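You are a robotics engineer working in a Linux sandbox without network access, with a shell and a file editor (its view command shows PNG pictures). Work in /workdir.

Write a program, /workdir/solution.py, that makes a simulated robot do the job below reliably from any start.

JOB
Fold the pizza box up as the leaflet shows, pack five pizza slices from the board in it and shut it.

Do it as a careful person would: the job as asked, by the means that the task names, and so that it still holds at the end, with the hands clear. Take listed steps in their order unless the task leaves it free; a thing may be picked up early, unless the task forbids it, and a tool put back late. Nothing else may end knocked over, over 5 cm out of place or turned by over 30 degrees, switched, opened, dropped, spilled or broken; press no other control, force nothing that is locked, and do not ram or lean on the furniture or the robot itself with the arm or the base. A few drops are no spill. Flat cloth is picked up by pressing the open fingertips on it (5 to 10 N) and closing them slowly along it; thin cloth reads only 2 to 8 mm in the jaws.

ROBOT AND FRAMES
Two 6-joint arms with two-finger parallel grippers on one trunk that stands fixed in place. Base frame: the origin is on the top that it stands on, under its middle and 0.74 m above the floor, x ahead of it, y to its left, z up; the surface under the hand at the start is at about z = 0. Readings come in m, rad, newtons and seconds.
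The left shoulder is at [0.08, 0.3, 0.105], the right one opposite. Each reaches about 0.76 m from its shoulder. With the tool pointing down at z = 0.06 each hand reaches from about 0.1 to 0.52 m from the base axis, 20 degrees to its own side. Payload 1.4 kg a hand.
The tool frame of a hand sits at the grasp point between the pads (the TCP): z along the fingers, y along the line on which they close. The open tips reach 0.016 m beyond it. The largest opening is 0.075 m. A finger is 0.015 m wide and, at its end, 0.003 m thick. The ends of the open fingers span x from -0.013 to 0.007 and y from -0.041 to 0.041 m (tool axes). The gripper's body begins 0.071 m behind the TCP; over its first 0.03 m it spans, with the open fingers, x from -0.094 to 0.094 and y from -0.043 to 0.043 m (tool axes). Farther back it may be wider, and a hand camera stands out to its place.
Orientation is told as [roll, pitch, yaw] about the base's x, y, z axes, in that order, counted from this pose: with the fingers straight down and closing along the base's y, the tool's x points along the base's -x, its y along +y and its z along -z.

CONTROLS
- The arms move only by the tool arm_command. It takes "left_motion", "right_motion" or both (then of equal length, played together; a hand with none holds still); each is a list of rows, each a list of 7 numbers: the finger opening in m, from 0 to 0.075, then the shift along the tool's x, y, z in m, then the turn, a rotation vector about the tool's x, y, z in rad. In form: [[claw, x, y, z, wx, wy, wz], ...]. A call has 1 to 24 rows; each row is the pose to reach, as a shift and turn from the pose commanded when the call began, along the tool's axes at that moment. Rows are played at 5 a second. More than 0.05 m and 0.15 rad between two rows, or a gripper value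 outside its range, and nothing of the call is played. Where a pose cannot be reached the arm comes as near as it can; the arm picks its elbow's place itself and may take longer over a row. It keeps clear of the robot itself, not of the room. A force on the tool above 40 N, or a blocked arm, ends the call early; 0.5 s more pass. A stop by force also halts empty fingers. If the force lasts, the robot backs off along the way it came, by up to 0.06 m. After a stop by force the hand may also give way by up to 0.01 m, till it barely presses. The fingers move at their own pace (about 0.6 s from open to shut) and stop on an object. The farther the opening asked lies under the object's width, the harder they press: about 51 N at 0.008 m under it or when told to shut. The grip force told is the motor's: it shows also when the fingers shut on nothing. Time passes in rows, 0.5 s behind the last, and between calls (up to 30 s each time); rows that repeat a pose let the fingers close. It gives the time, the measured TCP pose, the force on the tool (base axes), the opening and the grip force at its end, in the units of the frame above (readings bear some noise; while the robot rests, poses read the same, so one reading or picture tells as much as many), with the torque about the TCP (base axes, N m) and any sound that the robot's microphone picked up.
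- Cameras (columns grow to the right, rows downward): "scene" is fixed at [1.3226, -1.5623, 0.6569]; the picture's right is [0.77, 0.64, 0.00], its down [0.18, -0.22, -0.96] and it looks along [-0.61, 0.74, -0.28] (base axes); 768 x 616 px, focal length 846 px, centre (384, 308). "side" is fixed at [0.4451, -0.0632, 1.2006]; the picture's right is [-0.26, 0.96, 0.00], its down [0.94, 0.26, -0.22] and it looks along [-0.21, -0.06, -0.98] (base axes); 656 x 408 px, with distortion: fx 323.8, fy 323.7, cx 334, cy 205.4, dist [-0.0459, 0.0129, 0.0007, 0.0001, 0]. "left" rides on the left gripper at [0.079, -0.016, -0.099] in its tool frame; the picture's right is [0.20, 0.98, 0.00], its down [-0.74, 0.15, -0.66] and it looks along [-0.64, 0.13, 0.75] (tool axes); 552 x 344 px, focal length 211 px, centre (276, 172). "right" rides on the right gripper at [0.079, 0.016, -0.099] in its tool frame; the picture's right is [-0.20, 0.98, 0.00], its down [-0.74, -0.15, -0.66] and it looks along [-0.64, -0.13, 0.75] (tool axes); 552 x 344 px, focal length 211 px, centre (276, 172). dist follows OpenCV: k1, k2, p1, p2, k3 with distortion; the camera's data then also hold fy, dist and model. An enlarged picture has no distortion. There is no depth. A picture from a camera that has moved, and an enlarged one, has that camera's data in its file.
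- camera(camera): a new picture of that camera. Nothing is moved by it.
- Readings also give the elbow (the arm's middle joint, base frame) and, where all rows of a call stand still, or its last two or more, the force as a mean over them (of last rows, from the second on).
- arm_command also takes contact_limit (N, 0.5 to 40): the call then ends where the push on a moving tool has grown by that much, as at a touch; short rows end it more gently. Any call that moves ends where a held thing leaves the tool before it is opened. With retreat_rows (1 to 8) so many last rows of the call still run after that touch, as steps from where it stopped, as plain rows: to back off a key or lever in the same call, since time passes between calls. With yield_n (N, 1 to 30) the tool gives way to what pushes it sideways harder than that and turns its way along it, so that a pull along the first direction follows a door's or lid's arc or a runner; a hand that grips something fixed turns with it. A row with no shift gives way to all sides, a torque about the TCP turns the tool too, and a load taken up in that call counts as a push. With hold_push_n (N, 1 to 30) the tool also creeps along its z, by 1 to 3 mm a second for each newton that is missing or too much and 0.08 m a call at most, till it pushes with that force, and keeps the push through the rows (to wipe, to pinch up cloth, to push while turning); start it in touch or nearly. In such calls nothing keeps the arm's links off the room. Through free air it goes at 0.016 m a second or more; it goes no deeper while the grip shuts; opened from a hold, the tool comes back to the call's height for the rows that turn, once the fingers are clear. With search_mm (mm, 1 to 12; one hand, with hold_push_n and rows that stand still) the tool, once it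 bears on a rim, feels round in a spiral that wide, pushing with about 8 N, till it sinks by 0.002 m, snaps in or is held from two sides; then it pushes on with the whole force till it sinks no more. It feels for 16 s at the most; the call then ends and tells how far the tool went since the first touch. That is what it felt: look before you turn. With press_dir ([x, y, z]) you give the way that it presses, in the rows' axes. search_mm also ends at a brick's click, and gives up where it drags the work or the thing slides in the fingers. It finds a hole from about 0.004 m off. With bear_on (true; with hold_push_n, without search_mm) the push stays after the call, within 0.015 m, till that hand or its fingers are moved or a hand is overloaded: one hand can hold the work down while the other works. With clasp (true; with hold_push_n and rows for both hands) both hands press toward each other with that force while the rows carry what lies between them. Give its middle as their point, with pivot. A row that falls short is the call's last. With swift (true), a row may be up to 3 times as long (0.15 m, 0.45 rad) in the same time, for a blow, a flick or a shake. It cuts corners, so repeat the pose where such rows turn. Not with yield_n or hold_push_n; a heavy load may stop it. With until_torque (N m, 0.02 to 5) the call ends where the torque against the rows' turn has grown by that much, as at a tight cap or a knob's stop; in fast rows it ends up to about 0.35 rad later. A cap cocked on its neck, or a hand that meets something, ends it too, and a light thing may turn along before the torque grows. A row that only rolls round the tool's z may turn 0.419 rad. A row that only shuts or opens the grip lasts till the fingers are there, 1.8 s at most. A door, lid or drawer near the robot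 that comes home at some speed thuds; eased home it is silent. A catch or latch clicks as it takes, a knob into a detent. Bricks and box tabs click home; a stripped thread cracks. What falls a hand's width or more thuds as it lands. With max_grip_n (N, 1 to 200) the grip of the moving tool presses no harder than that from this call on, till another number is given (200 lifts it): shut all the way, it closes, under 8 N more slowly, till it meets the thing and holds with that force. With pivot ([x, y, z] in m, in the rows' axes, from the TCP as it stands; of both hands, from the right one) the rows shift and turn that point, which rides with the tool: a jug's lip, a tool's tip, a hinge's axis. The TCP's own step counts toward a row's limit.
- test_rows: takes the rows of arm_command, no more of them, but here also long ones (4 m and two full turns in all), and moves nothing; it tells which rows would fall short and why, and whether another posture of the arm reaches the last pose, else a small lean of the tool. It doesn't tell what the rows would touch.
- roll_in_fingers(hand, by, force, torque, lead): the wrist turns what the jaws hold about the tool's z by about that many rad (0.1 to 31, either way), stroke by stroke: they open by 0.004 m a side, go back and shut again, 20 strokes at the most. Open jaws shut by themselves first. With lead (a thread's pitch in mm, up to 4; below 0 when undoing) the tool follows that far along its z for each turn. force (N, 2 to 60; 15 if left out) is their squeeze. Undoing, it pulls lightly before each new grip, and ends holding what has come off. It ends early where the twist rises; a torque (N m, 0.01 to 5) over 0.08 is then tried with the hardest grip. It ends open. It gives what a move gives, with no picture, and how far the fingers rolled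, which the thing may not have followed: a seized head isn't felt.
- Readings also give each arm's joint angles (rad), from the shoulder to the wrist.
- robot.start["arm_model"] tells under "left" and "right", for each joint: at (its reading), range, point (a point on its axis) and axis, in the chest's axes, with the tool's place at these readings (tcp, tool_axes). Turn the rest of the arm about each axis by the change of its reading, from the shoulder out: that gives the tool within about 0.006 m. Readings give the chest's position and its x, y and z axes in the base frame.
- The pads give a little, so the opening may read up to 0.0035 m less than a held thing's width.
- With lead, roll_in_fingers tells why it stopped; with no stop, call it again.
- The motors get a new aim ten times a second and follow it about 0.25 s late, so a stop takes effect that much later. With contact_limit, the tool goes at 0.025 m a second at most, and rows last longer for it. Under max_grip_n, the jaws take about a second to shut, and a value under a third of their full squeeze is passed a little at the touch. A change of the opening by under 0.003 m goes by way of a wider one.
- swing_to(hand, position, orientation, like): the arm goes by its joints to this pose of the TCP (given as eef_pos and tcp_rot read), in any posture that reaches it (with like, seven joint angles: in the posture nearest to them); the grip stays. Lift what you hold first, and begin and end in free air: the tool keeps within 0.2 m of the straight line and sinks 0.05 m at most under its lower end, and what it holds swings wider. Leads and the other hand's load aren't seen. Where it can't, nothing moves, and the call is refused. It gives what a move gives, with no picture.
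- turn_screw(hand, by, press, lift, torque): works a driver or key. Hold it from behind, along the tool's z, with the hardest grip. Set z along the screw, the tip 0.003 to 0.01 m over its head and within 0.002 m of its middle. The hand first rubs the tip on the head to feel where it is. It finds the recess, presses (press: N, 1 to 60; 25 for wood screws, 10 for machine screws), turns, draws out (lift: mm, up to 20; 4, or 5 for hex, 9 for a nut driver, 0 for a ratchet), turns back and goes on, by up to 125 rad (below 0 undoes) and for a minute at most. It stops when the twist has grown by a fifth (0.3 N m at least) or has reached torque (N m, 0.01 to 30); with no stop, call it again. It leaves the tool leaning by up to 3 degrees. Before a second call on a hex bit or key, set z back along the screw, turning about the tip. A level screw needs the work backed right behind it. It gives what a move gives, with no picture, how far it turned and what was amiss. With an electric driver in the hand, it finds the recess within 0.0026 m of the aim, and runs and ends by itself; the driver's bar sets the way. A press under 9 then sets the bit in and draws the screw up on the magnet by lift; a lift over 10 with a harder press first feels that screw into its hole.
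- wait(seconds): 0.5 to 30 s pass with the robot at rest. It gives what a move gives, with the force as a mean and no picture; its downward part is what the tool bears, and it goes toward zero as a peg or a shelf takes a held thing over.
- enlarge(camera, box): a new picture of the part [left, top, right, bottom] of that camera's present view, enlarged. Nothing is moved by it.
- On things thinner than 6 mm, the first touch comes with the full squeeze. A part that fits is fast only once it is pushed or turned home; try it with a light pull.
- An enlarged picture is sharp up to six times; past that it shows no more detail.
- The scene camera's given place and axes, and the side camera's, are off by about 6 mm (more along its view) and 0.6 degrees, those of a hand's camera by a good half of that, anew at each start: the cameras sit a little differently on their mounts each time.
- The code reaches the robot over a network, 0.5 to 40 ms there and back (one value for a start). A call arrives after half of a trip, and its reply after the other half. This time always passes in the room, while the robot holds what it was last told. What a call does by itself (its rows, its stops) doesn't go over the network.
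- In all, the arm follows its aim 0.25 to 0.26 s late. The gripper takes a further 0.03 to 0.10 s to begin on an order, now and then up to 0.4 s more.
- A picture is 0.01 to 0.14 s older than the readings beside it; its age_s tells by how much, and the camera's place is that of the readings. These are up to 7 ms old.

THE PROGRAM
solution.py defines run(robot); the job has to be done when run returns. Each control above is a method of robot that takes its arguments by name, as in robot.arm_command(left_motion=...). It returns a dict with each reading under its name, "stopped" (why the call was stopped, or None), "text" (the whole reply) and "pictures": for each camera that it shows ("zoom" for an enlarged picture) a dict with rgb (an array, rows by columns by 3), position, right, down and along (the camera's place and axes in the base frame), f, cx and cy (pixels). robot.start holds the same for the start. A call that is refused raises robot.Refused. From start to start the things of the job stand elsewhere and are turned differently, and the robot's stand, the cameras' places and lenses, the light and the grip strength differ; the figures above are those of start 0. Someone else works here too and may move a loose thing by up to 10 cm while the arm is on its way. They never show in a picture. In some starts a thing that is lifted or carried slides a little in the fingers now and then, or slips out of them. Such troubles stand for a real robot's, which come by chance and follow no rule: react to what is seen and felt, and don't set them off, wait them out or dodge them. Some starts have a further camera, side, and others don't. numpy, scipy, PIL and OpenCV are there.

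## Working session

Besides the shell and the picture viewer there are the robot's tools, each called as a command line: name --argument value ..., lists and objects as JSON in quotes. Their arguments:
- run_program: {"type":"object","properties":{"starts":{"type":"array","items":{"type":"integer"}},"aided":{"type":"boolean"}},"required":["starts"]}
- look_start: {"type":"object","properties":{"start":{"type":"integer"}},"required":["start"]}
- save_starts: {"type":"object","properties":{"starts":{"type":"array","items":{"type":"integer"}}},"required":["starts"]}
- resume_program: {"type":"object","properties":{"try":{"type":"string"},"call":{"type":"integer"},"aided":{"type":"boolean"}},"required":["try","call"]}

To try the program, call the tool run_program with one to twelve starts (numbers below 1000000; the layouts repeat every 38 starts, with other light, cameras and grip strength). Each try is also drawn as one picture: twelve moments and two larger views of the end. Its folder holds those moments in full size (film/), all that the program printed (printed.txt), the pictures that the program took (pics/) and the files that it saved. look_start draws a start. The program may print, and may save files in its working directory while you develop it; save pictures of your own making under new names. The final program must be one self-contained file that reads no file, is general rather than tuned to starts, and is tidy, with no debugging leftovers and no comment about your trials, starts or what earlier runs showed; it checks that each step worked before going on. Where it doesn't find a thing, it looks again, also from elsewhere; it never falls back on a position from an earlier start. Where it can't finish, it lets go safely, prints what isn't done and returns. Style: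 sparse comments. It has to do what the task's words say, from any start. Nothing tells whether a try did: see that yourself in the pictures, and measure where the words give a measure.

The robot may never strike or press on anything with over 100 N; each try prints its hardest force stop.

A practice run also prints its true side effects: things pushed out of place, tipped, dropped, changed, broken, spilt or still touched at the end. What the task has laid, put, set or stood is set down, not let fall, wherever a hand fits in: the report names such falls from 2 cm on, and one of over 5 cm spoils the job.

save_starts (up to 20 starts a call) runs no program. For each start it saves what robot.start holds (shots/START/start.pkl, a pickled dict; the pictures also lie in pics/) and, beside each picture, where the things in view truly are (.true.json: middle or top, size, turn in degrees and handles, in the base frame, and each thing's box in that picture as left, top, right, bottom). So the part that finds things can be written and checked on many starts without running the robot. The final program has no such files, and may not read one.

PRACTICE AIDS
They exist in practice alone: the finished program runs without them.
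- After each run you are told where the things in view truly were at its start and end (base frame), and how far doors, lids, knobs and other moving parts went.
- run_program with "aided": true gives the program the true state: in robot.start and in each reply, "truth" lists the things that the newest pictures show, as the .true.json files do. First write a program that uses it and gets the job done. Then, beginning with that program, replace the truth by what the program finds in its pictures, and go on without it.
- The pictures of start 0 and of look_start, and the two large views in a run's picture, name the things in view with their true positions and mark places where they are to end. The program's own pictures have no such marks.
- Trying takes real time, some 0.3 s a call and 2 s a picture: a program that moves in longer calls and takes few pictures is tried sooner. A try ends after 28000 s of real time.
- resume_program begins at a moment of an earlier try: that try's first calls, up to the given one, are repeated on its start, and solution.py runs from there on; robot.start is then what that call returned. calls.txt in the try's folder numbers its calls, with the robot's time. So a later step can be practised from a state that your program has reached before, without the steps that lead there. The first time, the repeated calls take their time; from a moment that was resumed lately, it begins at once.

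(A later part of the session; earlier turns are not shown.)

```bash
cd /workdir && cat src/jobs.py src/site.py src/sight.py src/packer.py src/e18.py src/dbg.py
```

```text
OPT = {}


BASE_SPOTS = [(u, v) for u in (-0.045, 0, 0.04) for v in (-0.07, 0, 0.07)]
FLAT_SPOTS = BASE_SPOTS + [(u, v) for u in (-0.18, -0.105, 0.105, 0.155) for v in (-0.06, 0, 0.06)]


def crease_ways(make, name, *options):
    return lambda: [make(name, s, flip, *args) for s in PLACES[kind(name)] for flip in (1, -1) for args in options]


def pry_ways(name, now):
    return crease_ways(lever, name, *[(now, dip) for dip in ((3.3, 2.4, 4.2) if now < 4 else (3.3,))])


def ear_ways(name, side, now, tops):
    def make():
        ways = [tuck(name, flip, pitch, side, now, tops[0] + {'ear': -10, 'heel': 8}[kind(name)]) for flip in (1, -1) for pitch in (0, 20, -20) if now >= 40]
        for flip, lean, top in itertools.product((1, -1), (0, 15, -15), tops):
            ways.append(turn_ear(name, flip, lean, side, now, top))
            ways[-1].cost += (tops[0] - top) / 40
        return ways
    return make


def front_ways(make, tilts, *args):
    return lambda: [make(s, flip, *args, tilt) for s in PLACES['inner'] for flip in (1, -1) for tilt in tilts]


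def slice_ways(berth, picks):
    return lambda: [lay_slice(berth, pitch, flip, hands) for pitch in PITCHES for flip in (1, -1)
                    for hands in [[hand for hand in HANDS if (hand, pitch) in picks]] if hands]


def lid_ways(now):
    return lambda: [raise_lid(wing, flip, now, top, pitches) for wing in ('wing+', 'wing-') for flip, top, pitches in (
        (1, 95, (0, 55)), (1, 85, (0, 45)), (1, 85, (20, 45)), (1, 65, (0, 25)), (1, 65, (-15, 25)), (1, 65, (20, 25)),
        (-1, 65, (0, 50)), (-1, 65, (20, 50)))]


def shut_ways(rest):
    return lambda: [shut_lid(s, flip, rest, tilts, lean) for s in (0.02, -0.02, 0.05, -0.05) for flip in (1, -1)
                    for tilts in ((25, 25, 20), (25, 10, 10), (12, 5, 5)) for lean in (0, 25)]


def coming_jobs(angles, picks=()):
    """What is left to do, in the leaflet's order, with the angles that each job is expected to meet."""
    a, jobs = dict(angles), []

    def add(name, rank, make, busy, hold=None, **after):
        jobs.append(Job(name, rank, a, after, make, busy, hold))
        a.update(after)

    def raise_panel(name, rank, busy, enough, top):
        if a[name] < OPT.get('pried', 35):
            add(('pry', name), rank, pry_ways(name, a[name]), busy, **{name: 45})
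        if a[name] < enough:
            add(('press', name), rank, crease_ways(press_over, name, *[(a[name], top, roll) for roll in (32, 40, 48)]), busy, **{name: 76})

    if a['front'] < 80 or a['rim'] + a['inner'] < 165:
        wall = ['front', 'rim', 'inner', 'ear+', 'ear-']
        for s in '+-':
            if max(a['ear' + s], a['heel' + s]) < 25:
                raise_panel('side' + s, 0, [n + s for n in ('side', 'ear', 'heel')], *OPT.get('side', (68, 172)))
        for name in ('ear+', 'ear-', 'heel+', 'heel-'):
            busy = [n + name[-1] for n in ('side', kind(name))]
            enough, top = OPT.get(kind(name), {'ear': (66, 137), 'heel': (84, 161)}[kind(name)])
            if a[name] < 40:
                add(('crack', name), 1, ear_ways(name, a['side' + name[-1]], a[name], (top, 120, 90)), busy, FLAT_SPOTS, **{name: 55})
            if a[name] < enough:
                add(('tuck', name), 1, ear_ways(name, a['side' + name[-1]], a[name], (top + 4 * (a[name] > 0.95 * enough),)), busy, FLAT_SPOTS, **{name: 87})
        if a['front'] < 26:
            if a['front'] < 5 and a['rim'] + a['inner'] < OPT.get('curl', 17):
                add(('pry', 'inner'), 2, pry_ways('inner', a['rim'] + a['inner']), wall[:3], rim=22)
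            add(('raise', 'front'), 3, front_ways(raise_front, (30, 20), a['front'], a['rim'] + a['inner']), wall, [p for p in BASE_SPOTS if p[0] >= 0], front=38, rim=25)
        add(('lock', 'front'), 3, front_ways(lock_front, (20, 8), a['front'], a['rim'] + a['inner']), wall, 'side',
            **dict.fromkeys(wall + ['side+', 'side-'], 90))
    if a['lid'] < 30:
        for name in ('wing+', 'wing-'):
            raise_panel(name, 4, [name], 55, 170)
            if a[name] < 86:
                add(('flatten', name), 4, crease_ways(flatten, name, (a[name], OPT.get('wingtop', 176))), [name], **{name: 90})
        raise_panel('flap', 4, ['flap'], *OPT.get('flap', (70, 165)))
    top = ['back', 'lid', 'flap', 'wing+', 'wing-']
    if a['back'] + a['lid'] < 12:
        add(('raise', 'lid'), 5, lid_ways(a['back'] + a['lid']), top, [p for p in BASE_SPOTS if p[0] <= 0], back=25)
    for berth, pick in enumerate(picks, len(BERTHS) - len(picks)):
        jobs.append(Job((f'pack{berth}', 'slice'), 6, a, {}, slice_ways(berth, pick), picks=pick))
    if a['back'] + a['lid'] < 174:
        add(('shut', 'lid'), 7, shut_ways((a['back'], a['lid'])), top + ['front', 'rim', 'inner'], 'stop', back=90, lid=90)
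    return jobs


def ready_jobs(jobs):
    first = {}
    for job in jobs:
        if job.rank == jobs[0].rank:
            first.setdefault(job.name[1], job)
    return list(first.values())


BOARD = vec(0.1175, 0.15, 0.012)
FEET = [(flat_pose(0.06, y, 0), vec(0.042, 0.102, 0.05)) for y in (0.3, -0.3)] + [(np.eye(4), vec(0.055, 0.055, 0.07))]
SLICE = vec(0.021, 0.0525, 0.02)


def outside(frame, half, xy):
    """The distance of points from a rectangle on the table; below zero inside it."""
    d = np.abs((xy[..., :2] - frame[:2, 3]) @ frame[:2, :2]) - half[:2]
    return np.linalg.norm(np.maximum(d, 0), axis=-1) + np.minimum(d.max(-1), 0)


class Site:
    """The table and what stands on it besides the box."""

    def __init__(self, table, half, board, slices):
        self.table, self.half, self.board, self.slices = table, half, board, slices

    def slabs(self):
        return [(self.board, BOARD * (-1, -1, 0), BOARD)] + [(T, SLICE * (-1, -1, 0), SLICE) for T in self.slices] + [
            (foot, half * (-1, -1, 0), half) for foot, half in FEET[:2]]

    def support(self, xy):
        return -outside(self.table, self.half, xy)

    def room(self, xy, height):
        """The room to spare around points of the card that are at this height: to the board, the stand and the feet."""
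        free = np.ones((len(xy), 3))
        free[:, 1] = xy[:, 0] - 0.09 + np.maximum(0, 0.42 - np.abs(xy[:, 1]))
        if height < 0.05:
            free[:, 0] = outside(self.board, BOARD, xy) - 0.015
        if height > 0.0045:
            free[:, 2] = np.min([outside(foot, half, xy) for foot, half in FEET], 0) - 0.02
        return free


class Plan:
    """A level raster in a frame's x and y, onto which pictures are laid."""

    def __init__(self, frame, low, high, cell, height=0.0):
        self.frame, self.low, self.cell = frame, vec(*low), cell
        self.xy = np.stack(np.meshgrid(*[np.arange(a, b + cell / 2, cell) for a, b in zip(low, high)], indexing='ij'), -1)
        self.points = apply(frame, np.insert(self.xy, 2, height, 2))

    def lay(self, world, view):
        """The log colours of the cells, and which of them are in sight."""
        uv, depth = view.project(world.eye(view), self.points)
        colour = view.sample(view.log, uv)
        seen = ~np.isnan(colour[..., 0]) & (depth > 0.04) & (view.sample(world.robot_mask(view), uv, 1) == 0)
        return np.nan_to_num(colour, nan=4.0), seen


def warmth(colour):
    return colour[..., 0] - colour[..., 2]


def find_table(world, views, board):
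    """The rectangle around the robot that is as grey as its top, with the warmer floor outside."""
    plan = Plan(np.eye(4), (-1, -1), (1, 1), 0.008)
    votes, count = np.zeros((2, *plan.xy.shape[:2]))
    near = (np.linalg.norm(plan.xy - (0.1, 0), axis=2) < 0.5)
    for view in views:
        colour, seen = plan.lay(world, view)
        seen &= (np.linalg.norm(plan.xy, axis=2) < 0.9) & (plan.xy[..., 0] > -0.1) & (outside(board, BOARD, plan.xy) > 0.02)
        if (seen & near).sum() > 50:
            warm = ndimage.median_filter(warmth(colour), 3)
            grey = min(0.25, np.percentile(warm[seen & near], 30))
            weight = seen * (0.4 if view.camera == 'scene' else 1)
            votes, count = votes + weight * np.clip((grey + 0.17 - warm) / 0.1, -1, 1), count + weight
    votes = votes / (count + 0.3) + 0.5 * (outside(board, BOARD, plan.xy) < 0.02)
    middle, best = len(votes) // 2, (-np.inf,)
    for yaw in np.radians(np.arange(-45, 45, 1.5)):
        at = (plan.xy @ turn(Z, yaw)[:2, :2].T - plan.low) / plan.cell
        turned = ndimage.map_coordinates(votes, np.moveaxis(at, 2, 0), order=1)
        edges = np.array([[middle - 12, middle + 12]] * 2)
        for axis in (1, 0) * 3:
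            sums = np.cumsum(np.moveaxis(turned, axis, 0)[:, slice(*edges[1 - axis])].sum(1) + 0.01)
            edges[axis] = np.argmin(sums[:middle - 10]) + 1, middle + 11 + np.argmax(sums[middle + 10:])
        best = max(best, (turned[slice(*edges[0]), slice(*edges[1])].sum(), yaw, (edges - 0.5) * plan.cell - 1), key=lambda b: b[0])
    _, yaw, edges = best
    return flat_pose(0, 0, yaw) @ pose((*edges.mean(1), 0)), np.diff(edges)[:, 0] / 2


EYE, GAZE = vec(0.079, 0, -0.099), vec(-0.31, 0, 0.95)
SIGHTS = [(roll, turn(Y, -rad(lean)) @ turn(X, rad(side)) @ turn(Z, rad(roll)) @ DOWN)
          for roll in range(-100, 101, 25) for lean in (-15, 0, 12, 24, 36) for side in (-20, 0, 20)]


class Packer(Hands):
    """Looks, decides what is to do next, does it, and looks again."""

    def peer(self, hand, target, distance, roll=0, tilt=20):
        """Takes the hand's camera to where it sees the target past the fingers, and gives its picture, or None."""
        w, chain = self.world, self.world.chain[hand]
        facing = turn(Z, math.atan2(*(target[:2] - chain.base)[::-1]))
        options = [(abs(r - roll) / 60 + abs(deg(math.acos(-(R @ GAZE)[2])) - tilt) / 40 + 3 * (k - 1),
                    pose(target - facing @ R @ (k * distance * GAZE + EYE), facing @ R)) for r, R in SIGHTS for k in (1, 1.25, 1.5)]
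        cost, Ts = (np.array(a) for a in zip(*options))
        q, room = w.reach(hand, Ts)
        things = Space([TABLE_SLAB] + card_slabs(w.box(), w.folds()) + self.site.slabs(), POST_BALLS)
        for i in [i for i in np.argsort(cost) if room[i] > 0.15][:25]:
            balls = arm_balls(chain, q[i], OPEN)
            free = things.clearance(balls)
            if free.min() > 0.003 and free[:len(HAND_BALLS)].min() > 0.03:
                self.make_room(other(hand), balls)
                if self.route(hand, Step(Ts[i], OPEN)):
                    self.travel(hand, Step(Ts[i], OPEN))
                    return self.view(hand)

    def survey(self):
        views = [self.view(camera, (0.3, y, 0), 0.4) for camera in self.fixed for y in (0.22, -0.22)]
        for hand, s in zip(HANDS, (1, -1)):
            views += [self.peer(hand, vec(x, s * y, 0), 0.38, s * roll, 30) for x, y, roll in ((0.4, 0.5, 50), (0.42, 0.24, 0), (0.3, 0.05, -75))]
        return [view for view in views if view]

    def calibration_views(self, hand):
        box, base = self.world.box(), self.world.chain[hand].base
        spots = apply(box, [(u, v, 0) for u in (-0.13, 0.08) for v in (-0.09, 0.09)])
        spots = spots[np.argsort(np.abs(np.linalg.norm(spots[:, :2] - base, axis=1) - 0.3))]
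        for spot, roll, tilt in zip(spots[[0, 1, 0, 2]], (0, 75, -75, 0), (20, 25, 25, 42)):
            view = self.peer(hand, spot, 0.21, roll, tilt)
            if view:
                yield view

    def recover(self):
        """Opens both hands and backs them off the work."""
        for hand in sorted(HANDS, key=lambda h: h == self.holding):
            T, jaw = self.tool(hand), min(OPEN, self.width(hand) + 0.02)
            if self.space(hand).clearance(self.balls(hand))[:FINGERS].min() < 0.012:
                self.rebase(hand, jaw)
                with contextlib.suppress(Snag):
                    self.move(hand, Step(T, jaw), Step(T, jaw), Step(shifted(T, -0.035 * T[:3, 2] + 0.025 * Z), jaw), max_grip_n=200)
        self.holding = self.carrying = None


def run(robot):
    note(robot.start)
    variant('e28', [dict(empty=1), dict(empty=1, wing=(60, 135), flap=(55, 125), linger=24, dwell=15, side_view=1), dict(stay=60, rate=4.5, late=5, wing=(68, 155), flap=(64, 145)),
                    dict(empty=1, heel=(84, 166), ear=(64, 135), swing=46, side_view=1, stay=60, wing=(68, 170), flap=(64, 165))])
    g = Packer(robot)
    w = g.world
    g.site = Site(np.eye(4), vec(1, 1), flat_pose(9, 9, 0), [])
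    g.job_name = ('survey', '')
    try:
        views = [View(c, p, robot.start) for c, p in robot.start['pictures'].items()]
        with contextlib.suppress(Snag):
            g.survey()
        g.view('side')
        g.site = true_site()
        g.site.table, g.site.half = find_table(w, views, g.site.board)
        w.put_box(true_box())
        g.job_name = ('calibrate', '')
        for h in sorted(HANDS, key=lambda h: np.linalg.norm(w.chain[h].base - w.x[:2])):
            with contextlib.suppress(Snag):
                for v in g.calibration_views(h):
                    log('cal', h, round(w.fit([v]), 2), (w.x[:2] - true_box()[:2, 3]) * 1e3, w.x[w.part[h]][:3] * 1e3)
        OFF[:2] = w.x[:2] - true_box()[:2, 3]
        SNAP.update(['shut', 'pack4', 'lock'])
        work(g, None, 70)
    finally:
        dump(g)


def draw(w, view, name):
    im = view.rgb.copy()
    if view.hidden is not None:
        im[..., 1] = np.where(view.hidden > 0, np.minimum(255, im[..., 1].astype(int) + 25), im[..., 1])
    m = w.marks(view)
    for p, c in zip(m['uv'], m['cut']):
        cv2.circle(im, (int(round(p[0] * 4)), int(round(p[1] * 4))), 4, (0, 0, 255) if c else (255, 0, 0), -1, shift=2)
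    cv2.imwrite(name, im[..., ::-1])
```

```bash
cd /workdir && cat src/dev.py src/rig.py
```

```text
import pickle, time
T0 = time.time()
LOG = open('log.txt', 'w')
np.set_printoptions(suppress=True, precision=1, linewidth=200)
SHORT = {'front wall': 'front', 'wall top': 'rim', 'inner wall': 'inner', 'back wall': 'back', 'lid': 'lid', 'lid flap': 'flap',
         'left side': 'side-', 'right side': 'side+', 'left front ear': 'ear-', 'right front ear': 'ear+',
         'left back ear': 'heel-', 'right back ear': 'heel+', 'left lid wing': 'wing-', 'right lid wing': 'wing+'}
TRUTH = dict(folds={}, seen=set(), box=None, slices=[], board=None)
RECORD = []
OFF = np.zeros(3)


def log(*a):
    print(*a, file=LOG, flush=True)


def note(reply):
    if not reply.get('truth'):
        return
    TRUTH['seen'] = set()
    TRUTH['slices'] = []
    for t in reply['truth']:
        n = t['name'].replace('pizza box ', '')
        if n in SHORT:
            TRUTH['folds'][SHORT[n]] = t['now']; TRUTH['seen'].add(SHORT[n])
        elif n == 'pizza box':
            TRUTH['box'] = t
        elif n == 'pizza slice':
            TRUTH['slices'].append(t)
        elif n == 'board':
            TRUTH['board'] = t


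_call = Rig.call


COUNT = [0]
SAID = set()


def _logged(self, name, **args):
    r = _call(self, name, **args)
    COUNT[0] += 1
    note(r)
    if 'left_eef_pos' in r:
        RECORD.append(dict(name=name, args=args, reply={k: v for k, v in r.items() if k not in ('pictures', 'text')}))
    if r.get('stopped'):
        log('   stopped:', r['stopped'][:110])
    for line in r['text'].split('\n'):
        if line.strip() and not line.startswith(('time', 'left_', 'right_', 'chest', 'truth', 'left joints allow', 'right joints allow')) and name not in ('camera', 'enlarge') and line[:40] not in SAID:
            log('   TEXT', line[:250])
            if 'short' not in line and 'sound' not in line and 'click' not in line:
                SAID.add(line[:40])
    return r


Rig.call = _logged


def true_box():
    b = TRUTH['box']
    return flat_pose(b['centre'][0], b['centre'][1], rad(b['yaw'] - 90))


def show(g, h, tag=''):
    b = TRUTH['box']
    T = g.tool(h); B = g.world.box()
    w = g.now[h + '_width']
    tips = [apply(inv(B) @ T, (0, s * w / 2, TIP)) * 1000 for s in (1, -1)]
    e = np.degrees(rotvec(T[:3, :3] @ g.aim[h].T[:3, :3].T))
    ang = ' '.join(f"{k}={v:.0f}" for k, v in sorted(TRUTH['folds'].items()) if abs(v - SHOWN.get(k, 0)) > 1.5)
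    SHOWN.update({k: v for k, v in TRUTH['folds'].items() if abs(v - SHOWN.get(k, 0)) > 1.5})
    f = lambda a: ','.join(f'{x:.0f}' for x in a)
    box = f" box={f(vec(*b['centre']) * 1000)} {b['yaw'] - 90:.0f} t{b['tilt']}" if b else ''
    log(f"{tag} {h[0]} tip={f((tips[0] + tips[1]) / 2)} w={w * 1000:.0f} e={f(e)} F={f(g.now[h + '_force'])} g={g.now[h + '_gripper_force']:.0f}" + (box if box != SHOWN.get('box') else '') + ' ' + ang)
    SHOWN['box'] = box


SHOWN = {}


def true_site():
    b = TRUTH['board'] or dict(centre=np.mean([t['centre'] for t in TRUTH['slices']], 0), yaw=TRUTH['slices'][0]['yaw'])
    return Site(np.eye(4), vec(1, 1), flat_pose(*b['centre'][:2], rad(b['yaw'])), [true_slice(t) for t in TRUTH['slices']])


def true_slice(t):
    return pose(vec(*t['centre']) - 0.01 * Z, turn(Z, rad(t['yaw'])))


def true_check_box(self, hand):
    w = self.world
    view = self.view(hand)
    before = w.x.copy()
    w.loosen(0.003, 0.015)
    share = w.fit([view])
    b = TRUTH['box']
    err = w.x[:2] - b['centre'][:2] - OFF[:2]
    log('   check', round(share, 2), 'moved', (w.x[:2] - before[:2]) * 1e3, 'err', err * 1e3)
    if np.linalg.norm(err) > 0.012:
        log('   BAD CHECK')
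        w.put_box(shifted(true_box(), OFF))
        if np.linalg.norm(w.x[:2] - before[:2]) > 0.015:
            raise Snag('box moved')
    return w.box()


def true_check_slice(self, hand, piece):
    self.view(hand)
    t = min(TRUTH['slices'], key=lambda t: np.linalg.norm(t['centre'][:2] - piece[:2, 3]))
    d = np.linalg.norm(t['centre'][:2] - piece[:2, 3])
    if d > 0.015:
        self.view('scene', piece[:3, 3], 0.3)
        raise Snag(f'slice moved {d:.3f}')
    return shifted(piece, vec(*(t['centre'][:2] - piece[:2, 3]) + OFF[:2], 0))


Hands.check_box, Hands.check_slice = true_check_box, true_check_slice


def true_angles():
    return {n: TRUTH['folds'].get(n, 0.0) for n in FOLDS}


VIEWS = []
_view = Rig.view


def _kept(self, camera, around=None, half=0.3):
    v = _view(self, camera, around, half)
    VIEWS.append(dict(camera=camera, jpg=cv2.imencode('.jpg', v.rgb, [cv2.IMWRITE_JPEG_QUALITY, 96, cv2.IMWRITE_JPEG_SAMPLING_FACTOR, cv2.IMWRITE_JPEG_SAMPLING_FACTOR_444])[1], f=v.f, centre=v.centre, told=v.told, call=COUNT[0], job=getattr(self, 'job_name', None),
                      reply={k: a for k, a in self.now.items() if k not in ('pictures', 'text')}, x=self.world.x.copy(), P=self.world.P.copy(),
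                      truth=pickle.loads(pickle.dumps(TRUTH))))
    return v


Rig.view = _kept


def dump(g):
    pickle.dump(_plain(dict(views=VIEWS, record=RECORD, start=dict(g.robot.start))), open('rec.pkl', 'wb'))
    log(f'real {time.time() - T0:.0f} sim {g.now["time"]:.0f} cpu {time.process_time():.0f}')


def variant(tag, options):
    import os
    for i in range(99):
        try:
            os.close(os.open(f'/tmp/variant_{tag}_{i}', os.O_CREAT | os.O_EXCL))
            break
        except FileExistsError:
            pass
    OPT.update(options[i % len(options)])
    log('variant', i, OPT, os.getcwd())


def true_look(g, h):
    w = g.world
    view = g.view(h)
    g.view('scene', w.box()[:3, 3] + 0.03 * Z, 0.3)
    if OPT.get('side_view') and 'side' in g.fixed:
        g.view('side', w.box()[:3, 3] + 0.03 * Z, 0.3)
    b = true_box()
    if np.linalg.norm(b[:2, 3] + OFF[:2] - w.x[:2]) > 0.012 or abs(wrap(yaw_of(b) - w.x[2])) > 0.07:
        w.put_box(shifted(b, OFF))
    w.loosen(0.008, 0.04)
    for k, v in true_angles().items():
        w.assume(w.index(k), rad(v), 0.04 if abs(v) > 1 else 0)
    share = w.fit([view])
    b = TRUTH['box']
    if np.linalg.norm(w.x[:2] - b['centre'][:2] - OFF[:2]) > 0.012:
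        log('   BAD FIT', (w.x[:2] - b['centre'][:2]) * 1e3)
        w.put_box(shifted(true_box(), OFF))
    ang = ' '.join(f"{k}={v:.0f}" for k, v in sorted(TRUTH['folds'].items()) if abs(v - SHOWN.get(k, 0)) > 1.5)
    SHOWN.update(TRUTH['folds'])
    log('   fit', round(share, 2), 'err', (w.x[:2] - b['centre'][:2] - OFF[:2]) * 1e3, round(deg(wrap(w.x[2] - rad(b['yaw'] - 90))), 1), ' tip= ' + ang)


def true_slices(g):
    g.view('side', g.site.board[:3, 3], 0.6)
    g.site.board = true_site().board
    B = inv(true_box())
    g.site.slices = [true_slice(t) for t in TRUTH['slices'] if np.abs(apply(B, t['centre'])[:2] / (0.09, 0.135)).max() > 1]
    log('   slices', len(g.site.slices), [(*(apply(B, t['centre']) * 1e3).round().tolist(), round(t['yaw'] - TRUTH['box']['yaw']) % 180) for t in TRUTH['slices']
                      if np.abs(apply(B, t['centre'])[:2] / (0.09, 0.135)).max() <= 1])


_play = Hands.play


def _shown(self, hand, move, box, vigour):
    _play(self, hand, move, box, vigour)
    show(self, hand, ' ')
    if SNAP and self.job_name[0] in SNAP:
        self.view('scene', box[:3, 3] + 0.04 * Z, 0.25)


Hands.play = _shown
_take = Hands.take_hold


def _taken(self, hand, *a):
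    _take(self, hand, *a)
    show(self, hand, '  hold')


Hands.take_hold = _taken
SNAP = set()
SKIP = set()
TRIED = []


def work(g, until=None, most=40):
    h, snags, picks = 'right', 0, None
    for _ in range(most):
        key = [p.tobytes() for p in g.site.slices]
        if not picks or picks[0] != key:
            picks = key, [] if OPT.get('empty') else [g.picks(p) for p in g.site.slices]
        jobs = [j for j in coming_jobs(true_angles(), picks[1]) if j.name not in SKIP]
        if not jobs or jobs[0].name == until:
            return
        if any(n[0] == 'pry' for n in SKIP):
            log('GIVE UP')
            return
        if g.now['time'] > OPT.get('limit', 1250):
            log('OUT OF TIME')
            return
        t = time.process_time()
        ready = ready_jobs(jobs)
        choice = g.choose(ready)
        try:
            if choice:
                job, h = choice[:2]
                g.job_name = job.name
                TRIED.append(job.name)
                if TRIED.count(job.name) >= {'lock': 3, 'press': 3, 'shut': 3, 'raise': 4, 'tuck': 3, 'crack': 4, 'flatten': 3}.get(job.name[0], 7):
                    SKIP.add(job.name)
                log(f'# {job.name} {h} cost {choice[2].cost:.1f} call {COUNT[0]} t={g.now["time"]:.0f} cpu {time.process_time() - t:.1f}')
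                g.perform(*choice)
                if job.name == ('raise', 'lid'):
                    TRUTH['folds'].update(back=deg(g.world.fold('back')), lid=0)
            else:
                g.job_name = ('drag', 'box')
                h = g.relocate(jobs, ready)
                log(f'# drag {h}', g.world.x[:3] * [1e3, 1e3, 57.3], f'cpu {time.process_time() - t:.1f}')
        except Snag as e:
            log('SNAG', e)
            snags += 1
            g.tries[g.job_name] += 1
            if 'no place' in str(e):
                SKIP.add(ready[0].name)
            if snags > 6:
                return
            g.view('scene', g.world.box()[:3, 3] + 0.03 * Z, 0.25)
            g.recover()
        true_look(g, h)
        if choice and job.name[0] in ('pry', 'press', 'tuck', 'crack', 'flatten'):
            names = ['rim', 'inner'] if job.name[1] == 'inner' else [job.name[1]]
            if sum(true_angles()[n] - job.angles[n] for n in names) < 2.5:
                g.tries[job.name] += 1
        if jobs[0].rank in (5, 6):
            true_slices(g)


def _plain(o):
    if isinstance(o, dict):
        return {k: _plain(v) for k, v in o.items()}
    if isinstance(o, (list, tuple)):
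        return (list if isinstance(o, list) else tuple)(_plain(v) for v in o)
    return o


STIFFNESS = vec(200, 220, 220, 13.2, 11, 10)
OPEN = 0.075


class Snag(Exception):
    """A move that did not go as planned."""


def other(hand):
    return HANDS[1 - HANDS.index(hand)]


def tip_pose(point, R, side=0.0):
    """The tool pose that puts the fingertips' middle (or the spot `side` along the tool's y) at the point."""
    return pose(point - R @ vec(0, side, TIP), R)


class Step:
    """One aim of a hand: true tool pose, opening asked, a force to exert at a point, and the opening expected."""

    def __init__(self, T, jaw, force=(0, 0, 0), at=None, span=None):
        self.T, self.jaw, self.span = T, jaw, jaw if span is None else span
        self.at = apply(T, (0, 0, TIP)) if at is None else at
        self.wrench = np.r_[force, np.cross(self.at - T[:3, 3], force)]

    def placed(self, frame, vigour=1.0):
        return Step(frame @ self.T, self.jaw, vigour * frame[:3, :3] @ self.wrench[:3], apply(frame, self.at), self.span)


class Rig:
    """Moves the hands in true coordinates, allowing for the arms' errors and softness."""

    def __init__(self, robot):
        self.robot, self.now = robot, robot.start
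        self.lenses = {name: View(name, picture, None) for name, picture in robot.start['pictures'].items()}
        self.fixed = [name for name in self.lenses if name not in HANDS]
        self.world = World(robot.start)
        self.command, self.aim, self.synced = {}, {}, {}
        self.carrying, self.clicks = None, 0
        for hand in HANDS:
            self.rebase(hand, min(OPEN, self.now[hand + '_width']))

    def call(self, name, **args):
        reply = getattr(self.robot, name)(**args)
        if 'left_eef_pos' in reply:
            self.clicks += sum(line.count('click') for line in reply['text'].splitlines() if line.startswith('heard'))
            self.now = dict(reply, clicks=self.clicks)
        return reply

    def tool(self, hand):
        return self.world.tool(hand, self.now)

    def width(self, hand):
        return self.now[hand + '_width']

    def posture(self, hand, T=None):
        return self.world.chain[hand].joints([self.aim[hand].T if T is None else T])[0][0]

    def balls(self, hand):
        return arm_balls(self.world.chain[hand], self.posture(hand), self.width(hand))

    def rebase(self, hand, jaw):
        self.command[hand], self.aim[hand], self.synced[hand] = read_pose(self.now, hand), Step(self.tool(hand), jaw), False

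    def motor_poses(self, hand, steps):
        chain = self.world.chain[hand]
        out = []
        for step, q in zip(steps, self.world.motor_joints(hand, [s.T for s in steps])):
            if step.wrench.any():
                q = q + chain.jacobian(q).T @ step.wrench / STIFFNESS
            out.append(chain.forward(np.clip(q, chain.range[:, 0] + 0.03, chain.range[:, 1] - 0.03)))
        return out

    def between(self, hand, steps, pace, twist):
        """Fills in rows between the steps, so that none is longer than pace (m) and twist (rad)."""
        out, a = [], self.aim[hand]
        for b in steps:
            jaw = a.jaw if abs(b.jaw - a.jaw) < 0.0032 and b.jaw > 0 else b.jaw
            d, angle = gap(a.T, b.T)
            n = max(1, math.ceil(max(d / pace, angle / twist, np.abs(b.wrench - a.wrench)[:3].max() / 5) - 0.01))
            for s in np.arange(1, n + 1) / n:
                out.append(Step(blend(a.T, b.T, s), jaw))
                out[-1].wrench = a.wrench + s * (b.wrench - a.wrench)
            a = out[-1]
        return out

    def move(self, hand, *steps, pace=0.03, twist=0.145, rest=0, **options):
        rows = self.between(hand, steps, pace, twist)
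        rows += rows[-1:] * rest
        todo = list(zip(self.motor_poses(hand, rows), rows))
        while todo:
            part, last = [], self.command[hand]
            while todo and len(part) < 24:
                T, row = todo[0]
                d, angle = gap(last, T)
                n = math.ceil(max(d / 0.049, angle / 0.149))
                last = blend(last, T, 1 / n) if n > 1 else todo.pop(0)[0]
                part.append((last, row))
            shifts = [inv(self.command[hand]) @ T for T, _ in part]
            motion = [[float(np.clip(row.jaw, 0, OPEN)), *D[:3, 3].tolist(), *rotvec(D[:3, :3]).tolist()]
                      for D, (_, row) in zip(shifts, part)]
            reply = self.call('arm_command', **{hand + '_motion': motion}, **options)
            self.command[hand], self.aim[hand] = part[-1]
            slip = re.search(r'row (\d+).*held thing left', reply['stopped'] or '')
            if slip and self.carrying != hand:
                todo = part[int(slip[1]):] + todo
                self.command = {h: read_pose(self.now, h) for h in HANDS}
            elif reply['stopped'] or any('out of reach' in key for key in reply):
                for h in HANDS if reply['stopped'] else [hand]:
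                    self.rebase(h, self.aim[h].jaw)
                raise Snag(reply['stopped'] or 'out of reach')

    def swing(self, hand, T):
        M = self.motor_poses(hand, [Step(T, 0)])[0]
        like = np.insert(self.posture(hand, M), 2, 0).tolist()
        orientation = Rotation.from_matrix(M[:3, :3] @ DOWN).as_euler('xyz').tolist()
        try:
            reply = self.call('swing_to', hand=hand, position=M[:3, 3].tolist(), orientation=orientation, like=like)
        except self.robot.Refused:
            return
        if reply['stopped']:
            self.rebase(hand, self.aim[hand].jaw)
            raise Snag(reply['stopped'])
        self.command[hand], self.aim[hand], self.synced[hand] = M, Step(T, self.aim[hand].jaw), True

    def feel(self, hand, step, spot, height, stay=0):
        """Touches down with this spot of the tool on something of known height. Gives the error that remains."""
        self.move(hand, Step(shifted(step.T, 0.006 * Z), step.jaw), rest=1)
        free = self.now[hand + '_force'][2]
        for dz in np.arange(0, -0.022, -0.003):
            self.move(hand, Step(shifted(step.T, dz * Z), step.jaw, -7 * Z), pace=0.004, rest=1)
            push = self.now[hand + '_force'][2] - free
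            if push > 3.5:
                break
        else:
            raise Snag('nothing under the finger')
        height -= 0.00015 * push
        self.world.felt(hand, self.now, spot, height, 0.0007)
        here = self.tool(hand)
        self.aim[hand] = Step(here, step.jaw, -7 * Z)
        for force in (11, 15, 19, 22, 25):
            if self.now[hand + '_force'][2] - free < stay:
                self.move(hand, Step(here, step.jaw, -force * Z), rest=1)
        return apply(here, spot)[2] - height

    def view(self, camera, around=None, half=0.3):
        if around is None:
            return View(camera, self.call('camera', camera=camera)['pictures'][camera], self.now)
        whole = self.lenses[camera]
        centre, depth = whole.project(self.world.eye(whole), np.asarray(around, float))
        size = np.minimum(whole.size, whole.size / whole.size[0] * 2 * half * whole.f / depth)
        corner = np.clip(centre - size / 2, 0, whole.size - size)
        box = [int(a) for a in (*corner, *(corner + size))]
        return View(camera, self.call('enlarge', camera=camera, box=box)['pictures']['zoom'], self.now)
```

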